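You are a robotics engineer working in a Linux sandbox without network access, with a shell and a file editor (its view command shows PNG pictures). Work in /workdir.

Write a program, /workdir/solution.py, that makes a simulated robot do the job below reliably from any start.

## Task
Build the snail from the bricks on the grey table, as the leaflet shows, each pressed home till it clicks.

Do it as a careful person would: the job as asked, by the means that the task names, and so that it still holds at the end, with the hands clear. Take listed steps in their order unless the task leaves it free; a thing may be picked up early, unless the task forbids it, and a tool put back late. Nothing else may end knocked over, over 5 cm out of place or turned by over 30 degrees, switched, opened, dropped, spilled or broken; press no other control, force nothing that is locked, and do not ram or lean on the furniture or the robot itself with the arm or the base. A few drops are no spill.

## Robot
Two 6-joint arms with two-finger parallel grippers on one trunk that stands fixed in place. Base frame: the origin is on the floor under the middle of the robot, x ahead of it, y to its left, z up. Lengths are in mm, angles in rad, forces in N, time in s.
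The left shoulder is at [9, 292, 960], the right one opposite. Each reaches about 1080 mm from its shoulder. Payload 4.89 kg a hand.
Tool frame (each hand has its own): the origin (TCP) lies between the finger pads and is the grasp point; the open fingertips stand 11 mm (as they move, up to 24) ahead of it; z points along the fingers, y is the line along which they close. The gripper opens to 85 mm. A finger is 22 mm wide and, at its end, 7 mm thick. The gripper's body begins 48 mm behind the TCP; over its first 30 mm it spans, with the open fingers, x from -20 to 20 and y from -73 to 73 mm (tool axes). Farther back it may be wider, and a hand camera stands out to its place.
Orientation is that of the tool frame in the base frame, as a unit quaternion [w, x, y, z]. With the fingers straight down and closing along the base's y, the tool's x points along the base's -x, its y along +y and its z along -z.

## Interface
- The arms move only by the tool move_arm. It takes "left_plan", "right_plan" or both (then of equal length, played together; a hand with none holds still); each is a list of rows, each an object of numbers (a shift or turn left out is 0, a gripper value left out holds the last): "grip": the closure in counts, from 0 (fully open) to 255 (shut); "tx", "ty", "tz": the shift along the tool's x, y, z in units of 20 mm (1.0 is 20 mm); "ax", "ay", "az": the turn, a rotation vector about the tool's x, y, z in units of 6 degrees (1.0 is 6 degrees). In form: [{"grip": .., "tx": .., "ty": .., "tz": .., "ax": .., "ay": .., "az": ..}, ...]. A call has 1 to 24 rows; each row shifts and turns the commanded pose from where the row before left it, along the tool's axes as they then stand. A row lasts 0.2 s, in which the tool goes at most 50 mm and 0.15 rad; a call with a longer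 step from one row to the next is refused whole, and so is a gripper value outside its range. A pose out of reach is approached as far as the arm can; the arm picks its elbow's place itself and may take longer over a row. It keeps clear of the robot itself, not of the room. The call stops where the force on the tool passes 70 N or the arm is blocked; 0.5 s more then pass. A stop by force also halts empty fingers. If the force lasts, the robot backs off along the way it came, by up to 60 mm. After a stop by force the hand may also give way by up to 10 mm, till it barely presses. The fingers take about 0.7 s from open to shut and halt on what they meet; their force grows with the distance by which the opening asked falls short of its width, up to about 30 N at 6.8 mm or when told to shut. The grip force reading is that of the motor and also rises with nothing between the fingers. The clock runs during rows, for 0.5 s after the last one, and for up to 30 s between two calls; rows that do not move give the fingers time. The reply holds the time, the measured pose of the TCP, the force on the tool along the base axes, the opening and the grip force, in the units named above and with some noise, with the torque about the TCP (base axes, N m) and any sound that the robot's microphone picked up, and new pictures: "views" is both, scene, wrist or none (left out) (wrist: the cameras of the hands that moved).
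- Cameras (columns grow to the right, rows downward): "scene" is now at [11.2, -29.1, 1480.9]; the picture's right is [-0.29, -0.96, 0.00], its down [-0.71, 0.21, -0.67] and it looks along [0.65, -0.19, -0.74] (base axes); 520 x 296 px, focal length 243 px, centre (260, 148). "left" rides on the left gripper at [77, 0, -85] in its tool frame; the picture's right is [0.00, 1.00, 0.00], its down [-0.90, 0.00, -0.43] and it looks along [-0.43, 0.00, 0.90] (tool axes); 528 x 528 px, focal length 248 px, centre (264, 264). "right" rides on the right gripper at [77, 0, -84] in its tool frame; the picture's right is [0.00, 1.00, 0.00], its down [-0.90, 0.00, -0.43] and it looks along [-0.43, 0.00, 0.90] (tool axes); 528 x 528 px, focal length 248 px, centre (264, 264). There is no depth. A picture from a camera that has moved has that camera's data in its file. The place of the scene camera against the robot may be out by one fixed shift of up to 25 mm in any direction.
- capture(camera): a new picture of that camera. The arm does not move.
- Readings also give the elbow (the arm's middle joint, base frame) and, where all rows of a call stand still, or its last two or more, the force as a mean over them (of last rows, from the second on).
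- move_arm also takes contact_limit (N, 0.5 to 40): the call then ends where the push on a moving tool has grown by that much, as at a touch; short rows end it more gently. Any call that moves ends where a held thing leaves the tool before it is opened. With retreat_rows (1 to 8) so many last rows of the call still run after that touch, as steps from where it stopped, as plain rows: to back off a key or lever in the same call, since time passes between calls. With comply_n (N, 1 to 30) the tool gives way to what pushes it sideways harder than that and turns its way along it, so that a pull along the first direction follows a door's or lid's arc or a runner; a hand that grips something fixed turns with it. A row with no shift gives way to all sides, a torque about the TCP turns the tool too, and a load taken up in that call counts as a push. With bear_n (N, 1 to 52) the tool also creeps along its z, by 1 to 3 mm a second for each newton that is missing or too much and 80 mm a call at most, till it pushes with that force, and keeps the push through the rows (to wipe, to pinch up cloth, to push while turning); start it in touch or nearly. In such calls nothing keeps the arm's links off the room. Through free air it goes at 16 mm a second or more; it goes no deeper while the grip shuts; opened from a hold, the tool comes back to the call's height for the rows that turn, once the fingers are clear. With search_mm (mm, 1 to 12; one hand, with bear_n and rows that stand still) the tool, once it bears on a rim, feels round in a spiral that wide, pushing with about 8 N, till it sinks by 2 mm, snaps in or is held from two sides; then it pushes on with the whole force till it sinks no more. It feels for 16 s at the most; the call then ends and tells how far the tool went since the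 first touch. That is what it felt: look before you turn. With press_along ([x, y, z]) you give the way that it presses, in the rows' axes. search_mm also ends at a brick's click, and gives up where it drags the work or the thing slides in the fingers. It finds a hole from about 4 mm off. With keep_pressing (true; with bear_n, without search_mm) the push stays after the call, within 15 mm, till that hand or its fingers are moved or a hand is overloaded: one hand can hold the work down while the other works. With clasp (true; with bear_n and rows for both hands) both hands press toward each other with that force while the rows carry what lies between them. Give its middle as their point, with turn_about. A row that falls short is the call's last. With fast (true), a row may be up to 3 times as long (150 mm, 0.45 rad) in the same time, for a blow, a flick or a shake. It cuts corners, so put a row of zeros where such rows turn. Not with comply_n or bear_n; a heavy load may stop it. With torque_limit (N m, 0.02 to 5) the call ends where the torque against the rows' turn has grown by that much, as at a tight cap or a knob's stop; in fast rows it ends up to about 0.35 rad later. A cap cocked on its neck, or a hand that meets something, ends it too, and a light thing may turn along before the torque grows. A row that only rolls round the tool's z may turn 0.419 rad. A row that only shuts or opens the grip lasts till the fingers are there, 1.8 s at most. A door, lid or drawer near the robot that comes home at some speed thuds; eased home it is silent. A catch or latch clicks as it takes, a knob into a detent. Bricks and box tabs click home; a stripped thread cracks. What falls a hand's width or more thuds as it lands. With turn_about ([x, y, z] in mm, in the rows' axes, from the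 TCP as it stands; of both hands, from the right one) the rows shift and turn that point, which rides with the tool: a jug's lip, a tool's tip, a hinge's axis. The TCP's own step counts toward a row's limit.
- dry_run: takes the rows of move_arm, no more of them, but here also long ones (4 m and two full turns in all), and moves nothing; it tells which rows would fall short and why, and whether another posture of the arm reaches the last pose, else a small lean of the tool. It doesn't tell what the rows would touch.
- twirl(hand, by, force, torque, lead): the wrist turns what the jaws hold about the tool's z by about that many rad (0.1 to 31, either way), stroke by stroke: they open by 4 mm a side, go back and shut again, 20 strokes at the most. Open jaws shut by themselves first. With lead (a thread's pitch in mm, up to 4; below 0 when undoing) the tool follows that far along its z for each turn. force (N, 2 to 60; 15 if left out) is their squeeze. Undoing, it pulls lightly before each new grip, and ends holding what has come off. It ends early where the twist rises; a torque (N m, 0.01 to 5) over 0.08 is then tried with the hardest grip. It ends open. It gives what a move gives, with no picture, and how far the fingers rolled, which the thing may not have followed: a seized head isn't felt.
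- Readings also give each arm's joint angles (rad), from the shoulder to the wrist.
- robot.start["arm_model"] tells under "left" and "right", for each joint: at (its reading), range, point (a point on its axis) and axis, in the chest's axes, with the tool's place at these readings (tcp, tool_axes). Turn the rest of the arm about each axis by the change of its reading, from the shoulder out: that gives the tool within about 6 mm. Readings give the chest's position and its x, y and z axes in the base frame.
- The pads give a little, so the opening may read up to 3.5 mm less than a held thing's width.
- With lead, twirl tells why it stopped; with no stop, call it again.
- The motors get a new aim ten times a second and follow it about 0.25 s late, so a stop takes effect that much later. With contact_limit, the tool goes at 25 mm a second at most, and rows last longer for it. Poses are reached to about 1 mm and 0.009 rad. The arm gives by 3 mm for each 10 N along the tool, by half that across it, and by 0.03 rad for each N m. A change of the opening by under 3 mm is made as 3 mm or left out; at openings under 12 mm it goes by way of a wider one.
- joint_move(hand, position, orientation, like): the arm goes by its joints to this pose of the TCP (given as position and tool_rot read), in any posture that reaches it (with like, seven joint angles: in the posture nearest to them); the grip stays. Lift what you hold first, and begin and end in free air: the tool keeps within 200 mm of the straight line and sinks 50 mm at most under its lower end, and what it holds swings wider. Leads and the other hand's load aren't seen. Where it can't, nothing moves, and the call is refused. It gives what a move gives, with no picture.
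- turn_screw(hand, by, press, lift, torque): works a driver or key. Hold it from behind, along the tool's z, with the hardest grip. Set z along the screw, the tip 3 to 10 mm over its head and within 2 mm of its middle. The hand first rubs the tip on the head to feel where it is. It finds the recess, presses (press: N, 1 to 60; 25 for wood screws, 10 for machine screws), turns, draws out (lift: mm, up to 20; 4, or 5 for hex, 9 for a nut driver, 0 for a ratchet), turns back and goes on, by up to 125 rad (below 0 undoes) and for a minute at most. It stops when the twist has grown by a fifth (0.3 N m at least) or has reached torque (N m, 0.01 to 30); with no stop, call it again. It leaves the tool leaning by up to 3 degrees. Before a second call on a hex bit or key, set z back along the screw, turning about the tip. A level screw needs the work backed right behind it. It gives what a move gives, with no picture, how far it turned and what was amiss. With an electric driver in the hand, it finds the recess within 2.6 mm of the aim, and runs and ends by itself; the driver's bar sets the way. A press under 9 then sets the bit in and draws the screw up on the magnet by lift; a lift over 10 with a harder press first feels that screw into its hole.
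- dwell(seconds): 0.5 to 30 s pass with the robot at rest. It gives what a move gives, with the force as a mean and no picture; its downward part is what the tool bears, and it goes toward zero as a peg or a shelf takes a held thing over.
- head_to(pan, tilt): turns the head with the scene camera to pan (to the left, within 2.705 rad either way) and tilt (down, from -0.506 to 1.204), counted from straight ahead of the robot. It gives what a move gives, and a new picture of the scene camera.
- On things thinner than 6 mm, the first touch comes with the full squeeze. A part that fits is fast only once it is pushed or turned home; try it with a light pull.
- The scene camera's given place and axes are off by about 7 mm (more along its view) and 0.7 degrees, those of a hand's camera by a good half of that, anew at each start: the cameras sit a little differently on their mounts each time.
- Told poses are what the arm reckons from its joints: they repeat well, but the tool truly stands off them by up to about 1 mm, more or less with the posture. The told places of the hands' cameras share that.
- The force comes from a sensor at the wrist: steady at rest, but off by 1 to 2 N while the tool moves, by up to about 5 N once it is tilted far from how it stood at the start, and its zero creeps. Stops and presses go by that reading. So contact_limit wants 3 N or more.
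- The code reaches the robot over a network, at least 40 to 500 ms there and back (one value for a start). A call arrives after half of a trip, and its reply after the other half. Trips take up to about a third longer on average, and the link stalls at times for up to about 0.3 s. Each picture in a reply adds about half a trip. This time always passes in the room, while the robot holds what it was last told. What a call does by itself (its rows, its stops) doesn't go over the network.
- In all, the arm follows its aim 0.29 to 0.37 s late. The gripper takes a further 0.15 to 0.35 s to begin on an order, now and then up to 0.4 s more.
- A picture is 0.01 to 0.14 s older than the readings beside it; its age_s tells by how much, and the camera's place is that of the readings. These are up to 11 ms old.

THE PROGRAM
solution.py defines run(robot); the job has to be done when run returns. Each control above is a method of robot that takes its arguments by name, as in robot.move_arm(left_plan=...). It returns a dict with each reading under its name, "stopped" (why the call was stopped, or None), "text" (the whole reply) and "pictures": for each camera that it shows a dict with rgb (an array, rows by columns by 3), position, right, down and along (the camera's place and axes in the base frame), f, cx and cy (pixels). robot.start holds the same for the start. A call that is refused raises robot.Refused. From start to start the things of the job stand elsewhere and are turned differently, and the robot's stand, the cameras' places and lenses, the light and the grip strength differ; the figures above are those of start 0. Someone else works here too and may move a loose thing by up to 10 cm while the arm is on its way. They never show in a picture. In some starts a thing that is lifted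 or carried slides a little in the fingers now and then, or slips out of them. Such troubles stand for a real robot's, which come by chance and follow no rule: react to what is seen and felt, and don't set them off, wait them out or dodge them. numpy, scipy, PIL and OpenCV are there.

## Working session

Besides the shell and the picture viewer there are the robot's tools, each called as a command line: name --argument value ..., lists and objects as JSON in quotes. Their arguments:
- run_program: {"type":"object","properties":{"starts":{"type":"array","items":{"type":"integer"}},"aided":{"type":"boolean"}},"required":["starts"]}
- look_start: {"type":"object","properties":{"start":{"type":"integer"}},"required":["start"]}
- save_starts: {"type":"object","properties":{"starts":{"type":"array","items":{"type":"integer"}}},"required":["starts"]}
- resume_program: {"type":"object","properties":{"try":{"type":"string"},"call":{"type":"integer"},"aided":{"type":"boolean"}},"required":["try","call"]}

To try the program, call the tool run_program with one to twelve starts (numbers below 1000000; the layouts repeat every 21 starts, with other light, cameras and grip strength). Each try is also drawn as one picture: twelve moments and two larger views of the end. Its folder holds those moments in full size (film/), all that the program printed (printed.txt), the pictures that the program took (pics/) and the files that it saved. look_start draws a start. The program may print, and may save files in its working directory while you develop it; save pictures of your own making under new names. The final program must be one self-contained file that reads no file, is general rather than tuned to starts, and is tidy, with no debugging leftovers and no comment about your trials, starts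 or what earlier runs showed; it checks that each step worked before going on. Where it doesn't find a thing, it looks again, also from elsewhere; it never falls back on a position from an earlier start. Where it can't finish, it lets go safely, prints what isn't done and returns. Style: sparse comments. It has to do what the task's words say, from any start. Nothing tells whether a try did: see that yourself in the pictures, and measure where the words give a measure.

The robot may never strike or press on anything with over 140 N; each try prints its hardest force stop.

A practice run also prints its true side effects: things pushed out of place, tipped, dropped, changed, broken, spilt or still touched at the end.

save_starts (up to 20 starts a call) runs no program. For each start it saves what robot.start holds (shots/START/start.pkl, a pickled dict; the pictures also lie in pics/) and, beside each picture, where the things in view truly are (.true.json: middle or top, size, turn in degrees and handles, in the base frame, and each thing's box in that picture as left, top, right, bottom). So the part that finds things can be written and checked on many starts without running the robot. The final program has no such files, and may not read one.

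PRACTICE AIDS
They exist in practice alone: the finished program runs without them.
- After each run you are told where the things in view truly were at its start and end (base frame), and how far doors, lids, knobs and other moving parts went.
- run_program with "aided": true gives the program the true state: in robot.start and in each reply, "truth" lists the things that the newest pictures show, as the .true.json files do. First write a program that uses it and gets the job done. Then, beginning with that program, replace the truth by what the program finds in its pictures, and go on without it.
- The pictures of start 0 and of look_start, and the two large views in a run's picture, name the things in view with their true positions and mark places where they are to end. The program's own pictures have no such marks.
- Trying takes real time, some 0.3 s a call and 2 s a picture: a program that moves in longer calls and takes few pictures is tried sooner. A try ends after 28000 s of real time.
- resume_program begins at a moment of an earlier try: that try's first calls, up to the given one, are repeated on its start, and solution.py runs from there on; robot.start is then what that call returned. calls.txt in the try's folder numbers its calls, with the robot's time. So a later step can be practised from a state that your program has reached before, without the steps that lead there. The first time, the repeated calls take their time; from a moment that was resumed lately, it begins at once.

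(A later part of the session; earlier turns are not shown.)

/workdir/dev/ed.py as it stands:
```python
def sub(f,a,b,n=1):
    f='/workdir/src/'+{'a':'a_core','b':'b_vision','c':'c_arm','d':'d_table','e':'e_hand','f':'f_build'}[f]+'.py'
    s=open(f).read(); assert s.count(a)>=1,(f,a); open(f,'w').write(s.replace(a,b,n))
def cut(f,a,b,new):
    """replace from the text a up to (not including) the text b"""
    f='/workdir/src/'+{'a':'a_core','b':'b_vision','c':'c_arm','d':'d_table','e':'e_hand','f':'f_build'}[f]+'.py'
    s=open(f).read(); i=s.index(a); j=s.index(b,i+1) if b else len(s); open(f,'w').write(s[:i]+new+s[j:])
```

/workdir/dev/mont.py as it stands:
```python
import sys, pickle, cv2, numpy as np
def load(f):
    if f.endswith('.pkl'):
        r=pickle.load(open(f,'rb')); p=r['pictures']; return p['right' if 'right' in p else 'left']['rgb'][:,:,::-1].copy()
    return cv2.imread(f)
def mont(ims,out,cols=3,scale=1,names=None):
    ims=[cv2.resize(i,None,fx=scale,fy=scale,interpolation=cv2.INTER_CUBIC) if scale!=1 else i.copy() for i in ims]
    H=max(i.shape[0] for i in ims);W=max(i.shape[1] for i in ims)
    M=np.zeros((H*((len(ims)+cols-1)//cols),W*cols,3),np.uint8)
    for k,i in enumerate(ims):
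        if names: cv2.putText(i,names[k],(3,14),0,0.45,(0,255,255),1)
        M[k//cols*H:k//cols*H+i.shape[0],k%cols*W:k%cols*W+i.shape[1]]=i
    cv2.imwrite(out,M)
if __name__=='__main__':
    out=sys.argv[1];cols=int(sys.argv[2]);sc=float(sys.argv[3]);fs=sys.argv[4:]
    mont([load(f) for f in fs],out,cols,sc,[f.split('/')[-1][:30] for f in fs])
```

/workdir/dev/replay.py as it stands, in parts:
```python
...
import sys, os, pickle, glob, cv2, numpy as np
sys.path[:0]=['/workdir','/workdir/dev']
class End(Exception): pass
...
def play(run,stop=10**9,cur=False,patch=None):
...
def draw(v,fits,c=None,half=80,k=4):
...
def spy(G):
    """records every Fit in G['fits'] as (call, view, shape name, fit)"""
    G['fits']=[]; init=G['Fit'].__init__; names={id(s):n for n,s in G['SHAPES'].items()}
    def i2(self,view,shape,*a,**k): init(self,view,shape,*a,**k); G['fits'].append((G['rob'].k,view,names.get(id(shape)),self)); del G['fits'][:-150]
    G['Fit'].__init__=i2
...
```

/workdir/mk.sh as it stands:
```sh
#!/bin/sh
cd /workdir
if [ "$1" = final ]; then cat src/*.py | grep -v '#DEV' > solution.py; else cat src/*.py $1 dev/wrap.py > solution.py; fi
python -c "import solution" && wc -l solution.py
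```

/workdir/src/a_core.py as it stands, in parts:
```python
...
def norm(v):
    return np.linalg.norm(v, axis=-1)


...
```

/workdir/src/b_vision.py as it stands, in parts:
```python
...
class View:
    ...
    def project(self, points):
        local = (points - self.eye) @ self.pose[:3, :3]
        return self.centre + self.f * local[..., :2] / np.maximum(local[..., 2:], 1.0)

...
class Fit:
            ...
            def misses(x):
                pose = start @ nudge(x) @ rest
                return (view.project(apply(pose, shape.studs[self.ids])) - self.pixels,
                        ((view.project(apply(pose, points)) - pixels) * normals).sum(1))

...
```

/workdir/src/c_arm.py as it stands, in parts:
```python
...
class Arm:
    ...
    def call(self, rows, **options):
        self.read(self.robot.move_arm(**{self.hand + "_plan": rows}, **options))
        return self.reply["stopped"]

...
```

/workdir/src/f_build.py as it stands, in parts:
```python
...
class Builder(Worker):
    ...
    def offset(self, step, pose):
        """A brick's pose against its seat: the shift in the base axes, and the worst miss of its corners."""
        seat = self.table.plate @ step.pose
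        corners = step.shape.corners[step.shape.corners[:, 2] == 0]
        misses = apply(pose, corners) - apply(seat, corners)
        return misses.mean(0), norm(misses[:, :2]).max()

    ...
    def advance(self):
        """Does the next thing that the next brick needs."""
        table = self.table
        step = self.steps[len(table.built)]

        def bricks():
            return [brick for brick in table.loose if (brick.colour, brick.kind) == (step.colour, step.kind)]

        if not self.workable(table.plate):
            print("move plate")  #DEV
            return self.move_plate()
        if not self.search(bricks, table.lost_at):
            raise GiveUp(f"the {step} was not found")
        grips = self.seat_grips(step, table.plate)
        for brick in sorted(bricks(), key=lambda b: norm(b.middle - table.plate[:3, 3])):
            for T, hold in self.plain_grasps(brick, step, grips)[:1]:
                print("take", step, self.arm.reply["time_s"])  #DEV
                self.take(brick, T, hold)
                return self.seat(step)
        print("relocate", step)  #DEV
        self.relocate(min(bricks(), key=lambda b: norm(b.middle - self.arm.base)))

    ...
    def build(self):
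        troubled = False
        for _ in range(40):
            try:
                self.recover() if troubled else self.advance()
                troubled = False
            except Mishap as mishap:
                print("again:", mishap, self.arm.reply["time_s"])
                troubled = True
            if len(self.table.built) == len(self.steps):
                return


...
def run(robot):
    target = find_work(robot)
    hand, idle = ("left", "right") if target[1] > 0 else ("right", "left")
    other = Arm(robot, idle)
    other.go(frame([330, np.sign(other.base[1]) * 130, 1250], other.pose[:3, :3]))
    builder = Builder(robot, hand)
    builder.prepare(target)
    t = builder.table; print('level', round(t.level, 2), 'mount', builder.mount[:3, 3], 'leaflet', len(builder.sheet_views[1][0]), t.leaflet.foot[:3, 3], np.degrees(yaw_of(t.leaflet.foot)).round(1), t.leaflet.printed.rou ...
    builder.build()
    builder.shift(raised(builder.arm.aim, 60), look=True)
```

View /workdir/pics/m1.png

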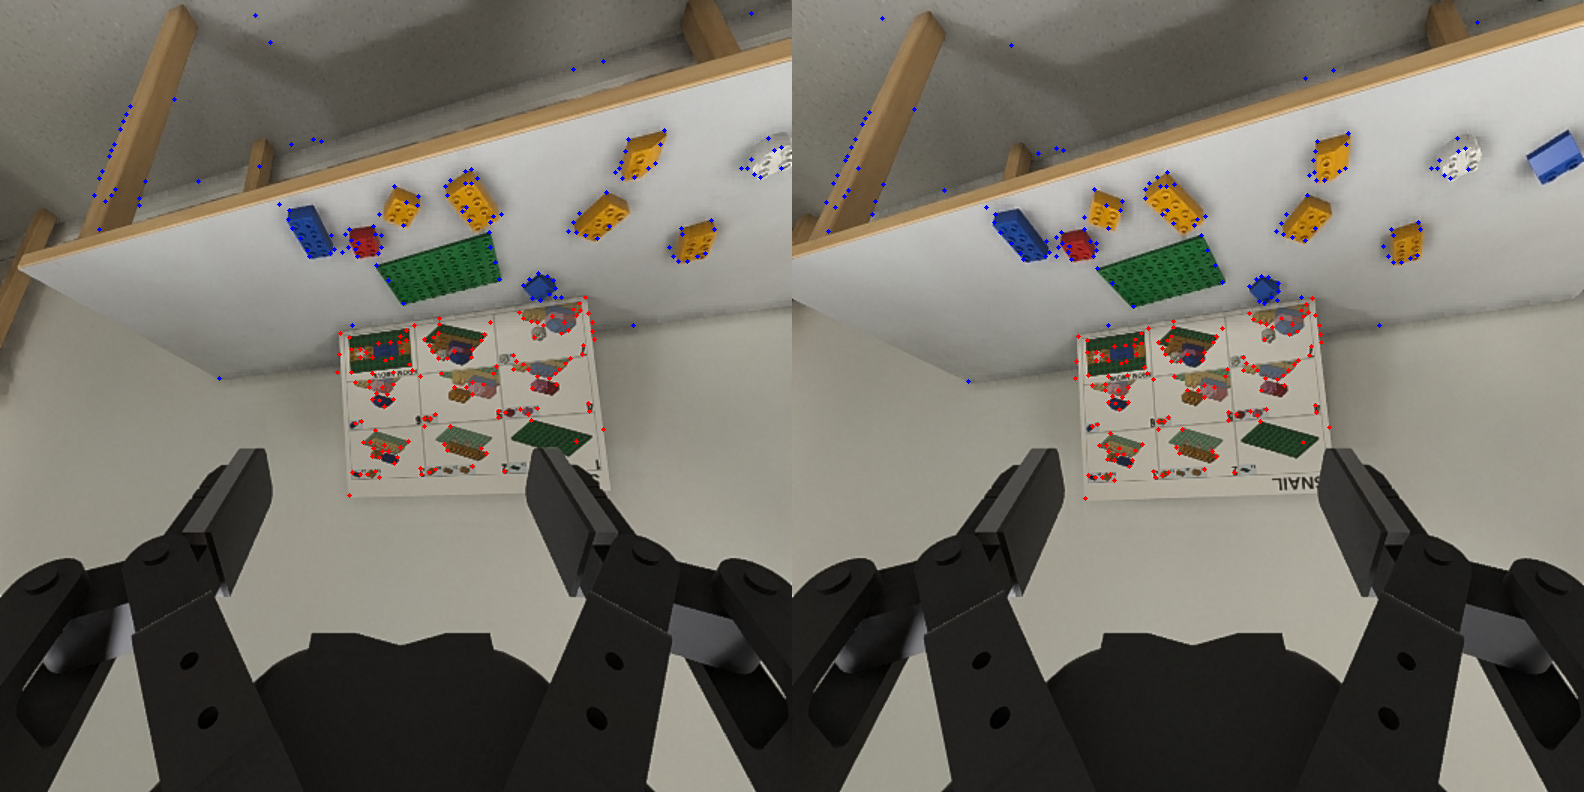

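```bash
cd /workdir; cat > dev/wrap.py <<'E'


import pickle as _pickle, time as _time, builtins as _b
np.set_printoptions(precision=2, suppress=True, linewidth=200)
_lines = []
class _Rec:
    def __init__(self, robot):
        self._r, self.start, self.Refused, self.log, self.truth = robot, robot.start, robot.Refused, [], {}
        self._add('start', {}, robot.start)
    def _add(self, name, kw, r):
        d = dict(r); d.pop('text', None)
        if d.get('pictures'): d['pictures'] = {c: {k: (v if k != 'rgb' else None) for k, v in p.items()} for c, p in d['pictures'].items()}
        self.log.append((name, kw, d))
    def __getattr__(self, name):
        def f(**kw):
            r = getattr(self._r, name)(**kw); self._add(name, kw, r); return r
        return f
_run = run
def run(robot):
    global print
    rec = _Rec(robot)
    def print(*a):
        line = ' '.join(str(x) for x in a).replace('np.float64', '').replace('array', '')
        _lines.append(f'{len(rec.log) - 1} {line}')
        if not line.startswith(' '): _b.print(len(rec.log) - 1, line[:110])
    try: _run(rec)
    finally:
        _pickle.dump(rec.log, open('log.pkl', 'wb')); open('full.txt', 'w').write('\n'.join(_lines) + '\n')
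E
python - <<'E'
import sys; sys.path[:0]=['dev']
from ed import *
sub('f','print("take", step','print(" take", step')
sub('f',"print('level'","print(' level'")
sub('f',"return misses.mean(0), norm(misses[:, :2]).max()","return misses.mean(0), round(norm(misses[:, :2]).max(), 2)")
sub('f',"range(40)","range(26)")
E
./mk.sh
```

```text
1377 solution.py
```

run_program --starts '[4]' --aided true

```text
start 4: the program ran to its end; ended at 344 s after 172 calls; force stops 0; side effects: none; picture: runs/010_start4/film.png
truly, at the start (base frame, mm): green base plate middle [824.0, -325.0, 745.0], turned 142.0 degrees; yellow two-by-two sloped brick middle [580.0, -254.0, 752.0], turned 135.0 degrees; yellow two-by-four brick middle [703.0, -366.0, 752.0], turned -112.0 degrees; yellow two-by-three brick middle [647.0, -222.0, 752.0], turned 7.0 degrees; blue two-by-four brick middle [834.0, -512.0, 752.0], turned 41.0 degrees; yellow two-by-two brick middle [748.0, -433.0, 752.0], turned -87.0 degrees; red two-by-two brick middle [816.0, -447.0, 752.0], turned 130.0 degrees; pink two-by-two brick middle [423.0, -23.0, 752.0], turned -3.0 degrees; yellow two-by-three brick middle [614.0, -82.0, 752.0], turned -124.0 degrees; blue two-by-two sloped brick middle [474.0, -62.0, 752.0], turned -96.0 degrees; blue two-by-two sloped brick middle [773.0, -181.0, 752.0], turned -87.0 degrees; white round brick middle [518.0, -147.0, 752.0], turned -24.0 degrees
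truly, at the end (base frame, mm): green base plate middle [825.0, -325.0, 745.0], turned 142.0 degrees; yellow two-by-two sloped brick middle [775.0, -285.0, 758.0], turned 142.0 degrees; yellow two-by-four brick middle [813.0, -315.0, 758.0], turned -38.0 degrees; yellow two-by-three brick middle [857.0, -349.0, 758.0], turned -38.0 degrees; blue two-by-four brick middle [813.0, -315.0, 777.0], turned 142.0 degrees; yellow two-by-two brick middle [863.0, -354.0, 777.0], turned -38.0 degrees; red two-by-two brick middle [800.0, -305.0, 797.0], turned 142.0 degrees; pink two-by-two brick middle [825.0, -325.0, 797.0], turned -38.0 degrees; yellow two-by-three brick middle [870.0, -359.0, 797.0], turned 142.0 degrees; blue two-by-two sloped brick middle [825.0, -325.0, 816.0], turned -38.0 degrees; blue two-by-two sloped brick middle [800.0, -305.0, 816.0], turned 142.0 degrees; white round brick middle [863.0, -354.0, 816.0], turned -38.0 degrees; snail leaflet middle [948.0, -201.0, 887.0], turned -46.0 degrees
```

```bash
cd /workdir; cat runs/010*/full.txt
```

```text
19  level 740.24 mount [-0.81  3.44 -2.64] leaflet 118 [ 898.71 -245.08  740.24] -45.3 213.0 16.0 [] 50.0
19  take yellow 2x4 50.0
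25    hold [-0.85 -0.4  -0.27] [ 0.19 -0.64  0.35]
27    hold [0.5  0.06 0.11] [ 0.26 -0.23  0.11]
28    hover (([-0.49,  0.34,  6.65]), (0.71))
29    measure False True (([ 0.1 , -0.04,  2.96]), (0.16))
35    measure False True (([-0.21,  0.16,  0.31]), (0.27))
36  take yellow slope 83.1
42    hold [ 0.2   1.71 -0.56] [-0.33 -0.16  0.32]
44    hold [ 0.62 -0.2  -0.22] [-0.05 -0.31  0.28]
45    hover (([-0.02, -0.12,  6.21]), (0.13))
46    measure True True (([ 0.01,  0.28, -0.22]), (0.31))
48  take yellow 2x3 107.2
54    hold [ 1.03 -1.08 -0.03] [ 0.41 -0.52  0.98]
56    hold [-0.01  0.04 -0.1 ] [ 0.23 -0.3  -0.15]
57    hover (([-0.02, -0.03,  7.09]), (0.13))
58    measure False True (([ 0.06, -0.1 ,  2.86]), (0.13))
64    measure False True (([-0.34,  0.27,  0.35]), (0.44))
65  take blue 2x4 140.8
71    hold [-1.09 -0.65 -0.44] [ 0.04 -0.56  0.07]
73    hold [ 0.19 -0.03 -0.13] [-0.07 -0.18  0.1 ]
75    hover (([0.21, 0.02, 6.22]), (0.28))
76    measure False True (([ 0.  , -0.13,  2.7 ]), (0.16))
82    measure False True (([-0.13,  0.22,  0.17]), (0.28))
83  take yellow 2x2 174.2
89    hold [-0.07 -0.64 -0.49] [ 0.33 -1.41 -0.24]
91    hold [ 0.68  0.03 -0.62] [ 0.33 -0.99  0.21]
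93    hover (([-0.1 ,  0.26,  6.79]), (0.28))
94    measure True True (([ 0.21, -0.08, -0.14]), (0.23))
96  take red 2x2 197.2
102    hold [ 0.62 -0.48 -0.71] [ 0.23 -2.19 -0.31]
104    hold [ 0.99  0.13 -0.38] [ 0.11 -1.34  0.09]
105    hover (([-0.25, -0.49,  6.32]), (0.56))
106    measure True True (([ 0.53, -0.32, -0.51]), (0.63))
108  take pink 2x2 217.8
114    hold [ 1.06 -0.8  -0.65] [ 0.41 -1.44  0.42]
116    hold [ 1.17  0.27 -0.35] [ 0.42 -1.56  0.04]
119    hover (([ 0.28, -0.33,  6.72]), (0.45))
120    measure True True (([ 0.37, -0.24, -0.35]), (0.47))
122  take yellow 2x3 244.8
128    hold [ 0.8  -1.1  -0.88] [ 0.16 -1.1   0.03]
130    hold [ 0.88  0.14 -0.62] [ 0.01 -0.92 -0.03]
132    hover (([0.04, 0.39, 6.87]), (0.5))
133    measure True True (([ 0.41, -0.34, -0.4 ]), (0.54))
135  take blue slope 270.4
141    hold [-0.15  0.76 -0.5 ] [0.02 0.29 0.28]
143    hold [-0.41  0.26 -0.67] [ 0.06 -1.01  0.27]
144    hover (([-0.24, -0.05,  6.19]), (0.3))
145    measure True True (([ 0.5 , -0.23, -0.72]), (0.58))
147  take blue slope 296.1
153    hold [-0.6  -0.4  -0.26] [ 0.5  -3.14 -0.78]
155    hold [ 1.73  0.07 -0.06] [ 0.36 -4.23 -0.32]
156    hover (([0.01, 0.02, 6.55]), (0.08))
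157    measure True True (([ 0.53, -0.41, -0.54]), (0.7))
159  take white round 319.8
165    hold [ 0.92 -0.89 -0.47] [ 0.17 -2.09 -0.56]
167    hold [ 0.7   0.01 -0.51] [ 0.27 -1.9  -0.22]
168    hover (([ 0.02, -0.36,  6.31]), (0.37))
169    measure True True (([ 0.56, -0.18, -0.13]), (0.6))
```

View /workdir/runs/010_start4/film.png

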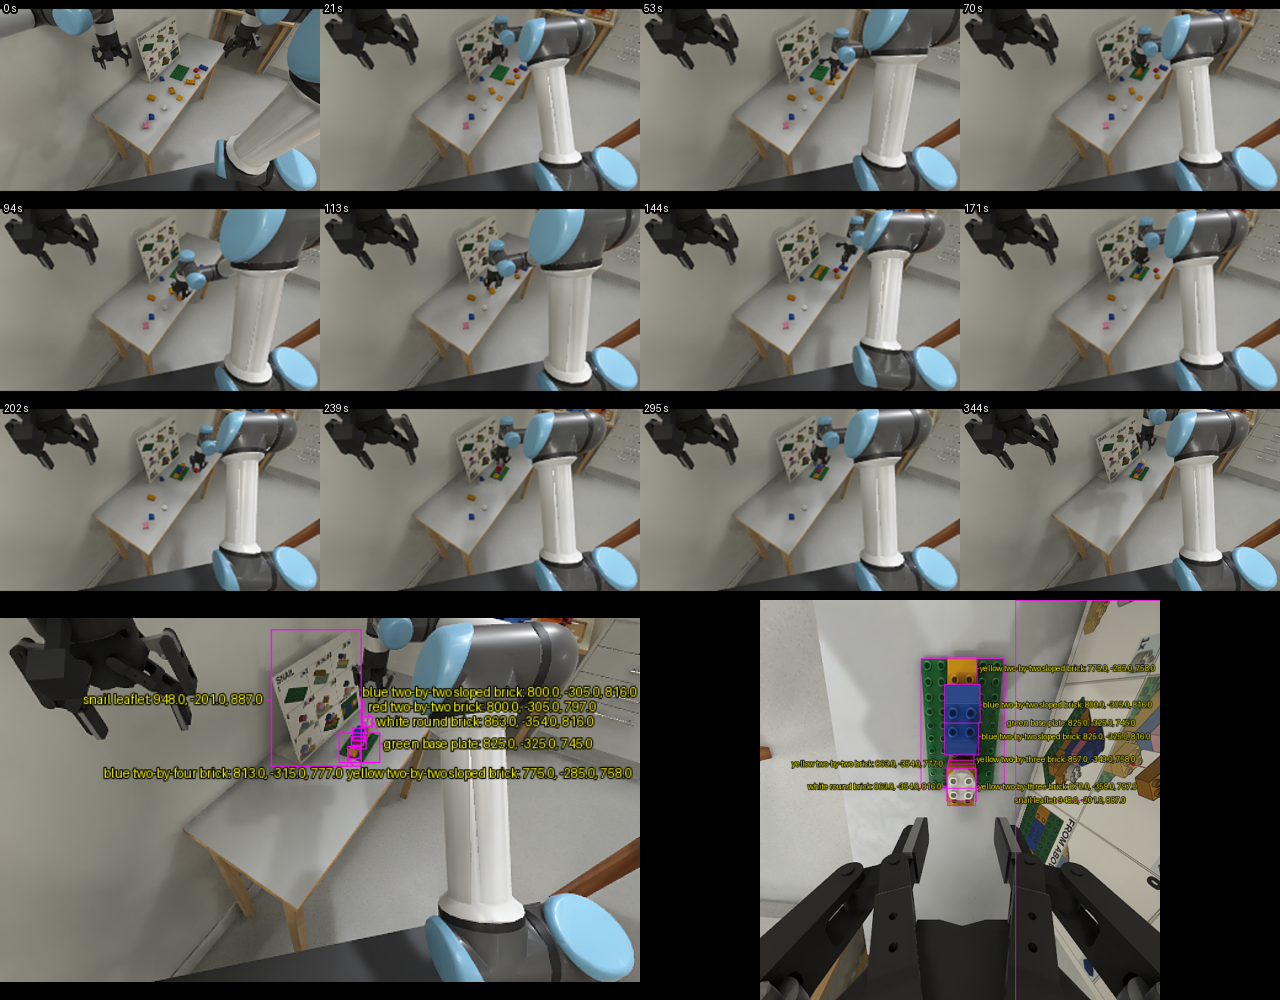

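```bash
cd /workdir; cp solution.py dev/sol_010.py
```

```text
(no output)
```

run_program --starts '[0,1,2,12,15]' --aided true

```text
start 0: the program ran to its end; ended at 446 s after 222 calls; force stops 0; side effects: none; picture: runs/011_start0/film.png
truly, at the start (base frame, mm): green base plate middle [784.0, -331.0, 745.0], turned -58.0 degrees; yellow two-by-two sloped brick middle [608.0, -239.0, 752.0], turned -128.0 degrees; yellow two-by-four brick middle [940.0, -527.0, 752.0], turned -46.0 degrees; yellow two-by-three brick middle [586.0, 6.0, 752.0], turned 49.0 degrees; blue two-by-four brick middle [898.0, -432.0, 752.0], turned -34.0 degrees; yellow two-by-two brick middle [434.0, -102.0, 752.0], turned 153.0 degrees; red two-by-two brick middle [946.0, -631.0, 752.0], turned -122.0 degrees; pink two-by-two brick middle [715.0, -190.0, 752.0], turned 126.0 degrees; yellow two-by-three brick middle [537.0, -179.0, 752.0], turned 104.0 degrees; blue two-by-two sloped brick middle [708.0, -25.0, 752.0], turned 80.0 degrees; blue two-by-two sloped brick middle [606.0, -137.0, 752.0], turned 135.0 degrees; white round brick middle [632.0, -322.0, 752.0], turned 140.0 degrees
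truly, at the end (base frame, mm): green base plate middle [782.0, -330.0, 745.0], turned -59.0 degrees; yellow two-by-two sloped brick middle [748.0, -275.0, 758.0], turned 122.0 degrees; yellow two-by-four brick middle [773.0, -316.0, 758.0], turned -59.0 degrees; yellow two-by-three brick middle [802.0, -364.0, 758.0], turned -59.0 degrees; blue two-by-four brick middle [773.0, -316.0, 777.0], turned -59.0 degrees; yellow two-by-two brick middle [807.0, -371.0, 777.0], turned 121.0 degrees; red two-by-two brick middle [765.0, -302.0, 797.0], turned 32.0 degrees; pink two-by-two brick middle [782.0, -329.0, 797.0], turned 121.0 degrees; yellow two-by-three brick middle [811.0, -377.0, 796.0], turned -59.0 degrees; blue two-by-two sloped brick middle [782.0, -329.0, 816.0], turned -58.0 degrees; blue two-by-two sloped brick middle [766.0, -302.0, 816.0], turned 122.0 degrees; white round brick middle [807.0, -371.0, 816.0], turned 121.0 degrees; snail leaflet middle [946.0, -215.0, 887.0], turned -47.0 degrees
67 again: the yellow 2x3 left the fingers 152.0
75 again: the yellow 2x3 left the fingers 167.1
79 again: the yellow 2x3 is not where it was 175.5

start 1: the program ran to its end; ended at 509 s after 195 calls; force stops 0; side effects: none; picture: runs/011_start1/film.png
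truly, at the start (base frame, mm): green base plate middle [746.0, -287.0, 745.0], turned 141.0 degrees; yellow two-by-two sloped brick middle [574.0, -176.0, 752.0], turned -16.0 degrees; yellow two-by-four brick middle [1022.0, -502.0, 752.0], turned -32.0 degrees; yellow two-by-three brick middle [591.0, -87.0, 752.0], turned -105.0 degrees; blue two-by-four brick middle [1096.0, -674.0, 752.0], turned -149.0 degrees; yellow two-by-two brick middle [610.0, -249.0, 752.0], turned 21.0 degrees; red two-by-two brick middle [790.0, -510.0, 752.0], turned 62.0 degrees; pink two-by-two brick middle [622.0, 3.0, 752.0], turned -13.0 degrees; yellow two-by-three brick middle [449.0, 27.0, 752.0], turned 44.0 degrees; blue two-by-two sloped brick middle [467.0, -125.0, 752.0], turned 77.0 degrees; blue two-by-two sloped brick middle [647.0, -133.0, 752.0], turned 85.0 degrees; white round brick middle [531.0, -41.0, 752.0], turned -47.0 degrees
truly, at the end (base frame, mm): green base plate middle [747.0, -288.0, 745.0], turned 142.0 degrees; yellow two-by-two sloped brick middle [697.0, -248.0, 758.0], turned 142.0 degrees; yellow two-by-three brick middle [778.0, -313.0, 758.0], turned 142.0 degrees; yellow two-by-two brick middle [785.0, -318.0, 777.0], turned 52.0 degrees; pink two-by-two brick middle [747.0, -288.0, 797.0], turned -38.0 degrees; yellow two-by-three brick middle [791.0, -323.0, 797.0], turned -38.0 degrees; blue two-by-two sloped brick middle [747.0, -288.0, 816.0], turned -38.0 degrees; blue two-by-two sloped brick middle [722.0, -268.0, 816.0], turned 142.0 degrees; white round brick middle [785.0, -318.0, 816.0], turned -38.0 degrees; snail leaflet middle [939.0, -192.0, 887.0], turned -45.0 degrees
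19 relocate yellow 2x4
76 relocate blue 2x4

start 2: the program ran to its end; ended at 451 s after 228 calls; force stops 0; side effects: snail is still touched; picture: runs/011_start2/film.png
truly, at the start (base frame, mm): green base plate middle [781.0, -348.0, 745.0], turned -163.0 degrees; yellow two-by-two sloped brick middle [641.0, -246.0, 752.0], turned 81.0 degrees; yellow two-by-four brick middle [951.0, -425.0, 752.0], turned 34.0 degrees; yellow two-by-three brick middle [648.0, -117.0, 752.0], turned -156.0 degrees; blue two-by-four brick middle [1006.0, -660.0, 752.0], turned -40.0 degrees; yellow two-by-two brick middle [497.0, -156.0, 752.0], turned -174.0 degrees; red two-by-two brick middle [906.0, -572.0, 752.0], turned 117.0 degrees; pink two-by-two brick middle [693.0, -213.0, 752.0], turned -58.0 degrees; yellow two-by-three brick middle [714.0, -147.0, 752.0], turned 161.0 degrees; blue two-by-two sloped brick middle [498.0, 11.0, 752.0], turned 63.0 degrees; blue two-by-two sloped brick middle [578.0, -101.0, 752.0], turned -42.0 degrees; white round brick middle [604.0, -313.0, 752.0], turned -119.0 degrees; snail leaflet middle [892.0, -156.0, 887.0], turned -48.0 degrees
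truly, at the end (base frame, mm): green base plate middle [782.0, -348.0, 745.0], turned -163.0 degrees; yellow two-by-two sloped brick middle [721.0, -366.0, 758.0], turned -163.0 degrees; yellow two-by-four brick middle [767.0, -352.0, 758.0], turned 17.0 degrees; yellow two-by-three brick middle [648.0, -117.0, 752.0], turned -156.0 degrees; blue two-by-four brick middle [767.0, -352.0, 777.0], turned -163.0 degrees; yellow two-by-two brick middle [829.0, -331.0, 872.0], turned -163.0 degrees; red two-by-two brick middle [906.0, -572.0, 752.0], turned 117.0 degrees; pink two-by-two brick middle [693.0, -213.0, 752.0], turned -58.0 degrees; yellow two-by-three brick middle [820.0, -336.0, 758.0], turned -163.0 degrees; blue two-by-two sloped brick middle [498.0, 11.0, 752.0], turned 63.0 degrees; blue two-by-two sloped brick middle [578.0, -101.0, 752.0], turned -42.0 degrees; white round brick middle [604.0, -313.0, 752.0], turned -119.0 degrees; snail leaflet middle [892.0, -156.0, 887.0], turned -48.0 degrees
64 relocate blue 2x4
97 again: the brick has shifted in the fingers 206.6
110 again: the brick has shifted in the fingers 230.7
123 again: the brick has shifted in the fingers 254.5
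136 again: the brick has shifted in the fingers 278.8
149 again: the brick has shifted in the fingers 303.7
162 again: the brick has shifted in the fingers 328.5
175 again: the brick has shifted in the fingers 352.5
188 again: the brick has shifted in the fingers 376.7
201 again: the brick has shifted in the fingers 401.4
214 again: the brick has shifted in the fingers 425.6
227 again: the brick has shifted in the fingers 449.7

start 12: the program ran to its end; ended at 483 s after 233 calls; force stops 0; side effects: none; picture: runs/011_start12/film.png
truly, at the start (base frame, mm): green base plate middle [950.0, -475.0, 745.0], turned 58.0 degrees; yellow two-by-two sloped brick middle [656.0, -188.0, 752.0], turned -95.0 degrees; yellow two-by-four brick middle [828.0, -444.0, 752.0], turned 52.0 degrees; yellow two-by-three brick middle [721.0, -360.0, 752.0], turned -148.0 degrees; blue two-by-four brick middle [1096.0, -562.0, 752.0], turned -3.0 degrees; yellow two-by-two brick middle [825.0, -353.0, 752.0], turned 21.0 degrees; red two-by-two brick middle [988.0, -670.0, 752.0], turned 31.0 degrees; pink two-by-two brick middle [693.0, -274.0, 752.0], turned 71.0 degrees; yellow two-by-three brick middle [624.0, -328.0, 752.0], turned -65.0 degrees; blue two-by-two sloped brick middle [498.0, -72.0, 752.0], turned -177.0 degrees; blue two-by-two sloped brick middle [779.0, -193.0, 752.0], turned -2.0 degrees; white round brick middle [541.0, 36.0, 752.0], turned 17.0 degrees; snail leaflet middle [920.0, -170.0, 887.0], turned -47.0 degrees
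truly, at the end (base frame, mm): green base plate middle [927.0, -553.0, 745.0], turned 57.0 degrees; yellow two-by-two sloped brick middle [892.0, -606.0, 758.0], turned -123.0 degrees; yellow two-by-four brick middle [918.0, -566.0, 758.0], turned 57.0 degrees; yellow two-by-three brick middle [949.0, -519.0, 758.0], turned -123.0 degrees; blue two-by-four brick middle [918.0, -566.0, 777.0], turned 57.0 degrees; yellow two-by-two brick middle [831.0, -347.0, 752.0], turned 57.0 degrees; red two-by-two brick middle [988.0, -670.0, 752.0], turned 31.0 degrees; pink two-by-two brick middle [693.0, -274.0, 752.0], turned 71.0 degrees; yellow two-by-three brick middle [624.0, -328.0, 752.0], turned -65.0 degrees; blue two-by-two sloped brick middle [498.0, -72.0, 752.0], turned -177.0 degrees; blue two-by-two sloped brick middle [779.0, -193.0, 752.0], turned -2.0 degrees; white round brick middle [541.0, 36.0, 752.0], turned 17.0 degrees; snail leaflet middle [920.0, -170.0, 887.0], turned -47.0 degrees
5 again: the plate has moved
21 move plate
74 relocate blue 2x4
108 again: the brick has shifted in the fingers 256.6
121 again: the brick has shifted in the fingers 280.0
134 again: the brick has shifted in the fingers 303.4
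147 again: the brick has shifted in the fingers 327.3
160 again: the brick has shifted in the fingers 350.3
173 again: the brick has shifted in the fingers 374.1
186 again: the brick has shifted in the fingers 397.8
199 again: the brick has shifted in the fingers 421.4
212 again: the brick has shifted in the fingers 445.0
225 again: the brick has shifted in the fingers 468.6

start 15: the program ran to its end; ended at 542 s after 289 calls; force stops 0; side effects: none; picture: runs/011_start15/film.png
truly, at the start (base frame, mm): green base plate middle [806.0, 225.0, 745.0], turned -87.0 degrees; yellow two-by-two sloped brick middle [770.0, 380.0, 752.0], turned -122.0 degrees; yellow two-by-four brick middle [632.0, 196.0, 752.0], turned -162.0 degrees; yellow two-by-three brick middle [859.0, 422.0, 752.0], turned -83.0 degrees; blue two-by-four brick middle [532.0, 67.0, 752.0], turned -73.0 degrees; yellow two-by-two brick middle [1126.0, 420.0, 752.0], turned 144.0 degrees; red two-by-two brick middle [574.0, 125.0, 752.0], turned 61.0 degrees; pink two-by-two brick middle [934.0, 358.0, 752.0], turned -178.0 degrees; yellow two-by-three brick middle [1011.0, 488.0, 752.0], turned 135.0 degrees; blue two-by-two sloped brick middle [887.0, 497.0, 752.0], turned 13.0 degrees; blue two-by-two sloped brick middle [947.0, 458.0, 752.0], turned 7.0 degrees; white round brick middle [696.0, 306.0, 752.0], turned 48.0 degrees; snail leaflet middle [939.0, 121.0, 887.0], turned -135.0 degrees
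truly, at the end (base frame, mm): green base plate middle [810.0, 226.0, 745.0], turned -87.0 degrees; yellow two-by-two sloped brick middle [807.0, 290.0, 758.0], turned 93.0 degrees; yellow two-by-four brick middle [809.0, 242.0, 758.0], turned -88.0 degrees; yellow two-by-three brick middle [811.0, 186.0, 758.0], turned -87.0 degrees; blue two-by-four brick middle [809.0, 242.0, 777.0], turned -88.0 degrees; pink two-by-two brick middle [810.0, 226.0, 797.0], turned -177.0 degrees; yellow two-by-three brick middle [812.0, 170.0, 797.0], turned 92.0 degrees; blue two-by-two sloped brick middle [884.0, 487.0, 752.0], turned 93.0 degrees; blue two-by-two sloped brick middle [811.0, 260.0, 820.0], turned 86.0 degrees; white round brick middle [696.0, 306.0, 752.0], turned 48.0 degrees; snail leaflet middle [939.0, 121.0, 887.0], turned -135.0 degrees
95 relocate yellow 2x2
142 relocate yellow 2x3
181 again: the blue slope left its seat 364.0
191 again: the brick met something on its way down 382.9
206 again: the brick met something on its way down 406.9
221 again: the brick met something on its way down 431.2
236 again: the brick met something on its way down 455.0
251 again: the brick met something on its way down 479.3
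266 again: the brick met something on its way down 504.2
281 again: the brick met something on its way down 528.4
```

```bash
cd /workdir; sed -i 's|d=glob.glob(f./workdir/runs/{int(run):03d}_\*.)\[0\]|a,_,b=str(run).partition(":"); d=glob.glob(f"/workdir/runs/{int(a):03d}_start{b or chr(42)}")[0]|' dev/replay.py; grep -n "def loadlog" -A2 dev/replay.py; grep -A12 "take yellow 2x2" runs/011_start2/full.txt | head -14;  grep -A12 "take yellow 2x2" runs/011_start12/full.txt | head -8; grep -A14 "take blue slope" runs/011_start15/full.txt | head -24; python dev/replay.py calls 11:15 170 182
cat > dev/fv.py <<'E'
"""python dev/fv.py RUN:START call... : fits of bricks near the tool at these calls"""
import sys; sys.path[:0]=['/workdir/dev']
from replay import *
from mont import mont
ks=[int(a) for a in sys.argv[2:]]; ims=[]; names=[]
def patch(G):
    spy(G); G['print']=lambda *a:None
    init=G['Fit'].__init__
    def i2(f,v,shape,T,*a,**kw):
        init(f,v,shape,T,*a,**kw); k,_,n,_=G['fits'][-1]
        if k in ks and (os.environ.get('ALL') or n!='plate' and np.linalg.norm(f.T[:2,3]-v.tool[:2,3])<25 or n=='plate' and os.environ.get('PL')):
            D=G['inv'](T)@f.T
            print(k,n,'due',f.due,'ids',len(f.ids),'edges',f.edge_count,round(f.edge_share,2),'moved',D[:3,3],100*G['rotvec'](D[:3,:3]))
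            ims.append(draw(v,[f],v.project(f.T[:3,3]+[0,0,15]),*((130,2) if n=='plate' else (65,4)))); names.append(f'{k} {n}')
    G['Fit'].__init__=i2
G=play(sys.argv[1],max(ks),cur=bool(os.environ.get('CUR')),patch=patch)
if ims: mont(ims[:9],'pics/m1.png',3,1,names)
E
python dev/fv.py 11:2 95 97
```

```text
5:def loadlog(run):
6-    a,_,b=str(run).partition(":"); d=glob.glob(f"/workdir/runs/{int(a):03d}_start{b or chr(42)}")[0]; log=pickle.load(open(d+'/log.pkl','rb'))
7-    files={c:sorted(glob.glob(f'{d}/pics/*_{c}.png'),key=lambda f:int(os.path.basename(f).split('_')[0])) for c in('left','right','scene')}
91  take yellow 2x2 193.4
97 again: the brick has shifted in the fingers 206.6
100    hold [ 0.61 -1.08 -0.37] [-0.57 -3.43 -0.1 ]
104  take yellow 2x2 218.6
110 again: the brick has shifted in the fingers 230.7
113    hold [ 1.14 -0.65 -0.7 ] [-0.3  -2.14 -1.14]
117  take yellow 2x2 242.7
123 again: the brick has shifted in the fingers 254.5
126    hold [ 1.19 -1.16 -0.45] [-0.57 -2.05  0.31]
130  take yellow 2x2 266.8
136 again: the brick has shifted in the fingers 278.8
139    hold [ 0.27 -0.3  -0.19] [-0.29 -2.07 -0.58]
143  take yellow 2x2 290.9
149 again: the brick has shifted in the fingers 303.7
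102  take yellow 2x2 242.2
108 again: the brick has shifted in the fingers 256.6
115  take yellow 2x2 269.3
121 again: the brick has shifted in the fingers 280.0
128  take yellow 2x2 292.1
134 again: the brick has shifted in the fingers 303.4
137    hold [ 1.38  0.09 -0.25] [-0.04 -2.87  0.63]
141  take yellow 2x2 316.0
164  take blue slope 332.1
170    hold [ 1.42  0.12 -0.32] [0.01 0.8  0.41]
172    hold [-0.07  0.41 -0.36] [ 0.03  1.14 -0.1 ]
174    hover (([ 0.28, -0.36,  7.01]), (0.47))
175    measure False True (([ 0.3 , -0.26,  3.24]), (0.41))
181    measure False True False
181 again: the blue slope left its seat 364.0
183  take blue slope 367.3
189    hold [ 1.24  0.59 -1.02] [ 0.29  0.74 -1.1 ]
191 again: the brick met something on its way down 382.9
194    hold [ 1.07 -0.08 -1.17] [ 0.17 -0.34 -0.66]
198  take blue slope 393.8
204    hold [ 0.64  0.56 -0.58] [-0.02  1.1  -0.26]
206 again: the brick met something on its way down 406.9
209    hold [ 0.53  0.15 -1.58] [-0.07 -0.05 -0.5 ]
213  take blue slope 418.0
219    hold [ 0.72  0.65 -0.72] [-0.03  0.55 -0.2 ]
221 again: the brick met something on its way down 431.2
224    hold [ 1.36 -0.09 -2.09] [-0.02 -0.32 -0.33]
228  take blue slope 442.7
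234    hold [ 1.32  1.01 -0.99] [ 0.05  0.66 -0.52]
236 again: the brick met something on its way down 455.0
239    hold [ 0.49 -0.32 -0.85] [ 0.02 -0.27 -0.66]
243  take blue slope 466.1
170 move 12 [808.2, 256.4, 867.1] 31.7 [0.0, 0.9, 0.4]   PIC
171 move 1 [808.7, 254.2, 861.9] 31.7 [0.1, 1.1, 0.1]   
172 move 7 5 [808.9, 254.2, 841.8] 31.7 [-0.1, 0.5, 0.6]   PIC
173 move 1 [808.6, 255.0, 841.1] 31.7 [0.1, 0.4, 1.1]   
174 move 1 [808.9, 254.0, 841.0] 31.7 [0.4, 0.3, 0.3]   
175 move 12 14 [808.9, 253.7, 837.9] 31.7 [-0.4, 0.3, 1.6]  ft hand): the force on the tool changed by as much PIC
176 move 1 g 117 [808.9, 253.7, 837.9] 46.4 [0.0, 0.8, 0.8]   
177 move 1 [807.5, 251.0, 867.0] 46.4 [0.6, 0.8, 0.3]   
178 move 1 g 255 [807.6, 251.0, 867.5] 0.0 [0.5, 0.6, 0.2]   
179 move 17 38 [808.5, 251.2, 855.6] 0.0 [-1.6, -0.5, 4.6]  eft hand): the force on the tool changed by as muc 
180 move 1 [807.6, 250.8, 861.5] 0.0 [0.4, 0.4, -0.3]   
181 move 2 g 117 [807.6, 250.8, 861.5] 45.6 [0.3, 0.7, -0.4]   PIC
97 2x2 due 4 ids 4 edges 46 0.22 moved [ 0.97 -1.1  -0.49] [-0.   -2.94  0.31]
```

View /workdir/pics/m1.png

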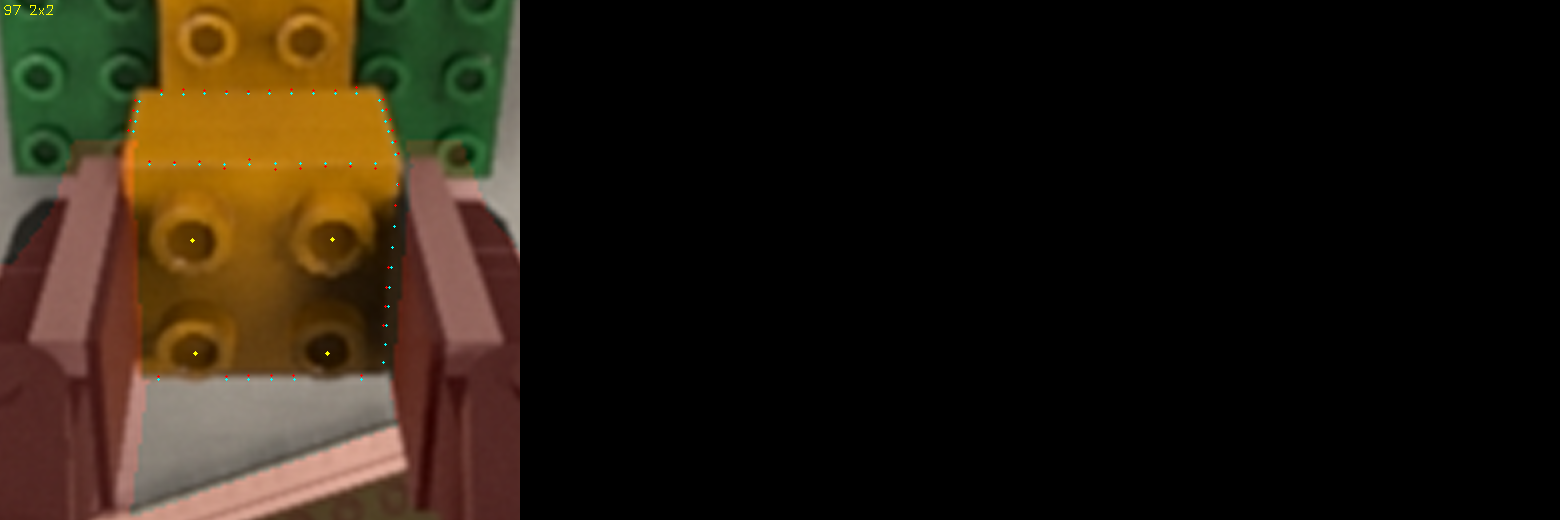

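```bash
cd /workdir; PL=1 python dev/fv.py 11:15 172 175 181
```

```text
172 slope due 2 ids 2 edges 59 0.8 moved [-0.07  0.41 -0.36] [ 0.03  1.14 -0.1 ]
172 slope due 2 ids 2 edges 56 0.71 moved [ 0.    0.41 -0.  ] [-0.    0.05  0.16]
172 plate due 16 ids 16 edges 61 0.97 moved [-0.19 -0.41  0.1 ] [-0.   -0.    0.02]
175 plate due 16 ids 16 edges 59 0.97 moved [-0.03  0.23  0.07] [-0.   -0.   -0.07]
175 slope due 2 ids 2 edges 58 0.76 moved [ 0.43 -0.29  0.74] [ 0.19  0.58 -0.05]
181 plate due 19 ids 19 edges 65 0.94 moved [ 0.34 -0.04 -0.12] [ 0.   -0.    0.08]
181 slope due 2 ids 2 edges 70 0.36 moved [ 1.78 -1.61  0.73] [ 0.7   3.04 -7.69]
```

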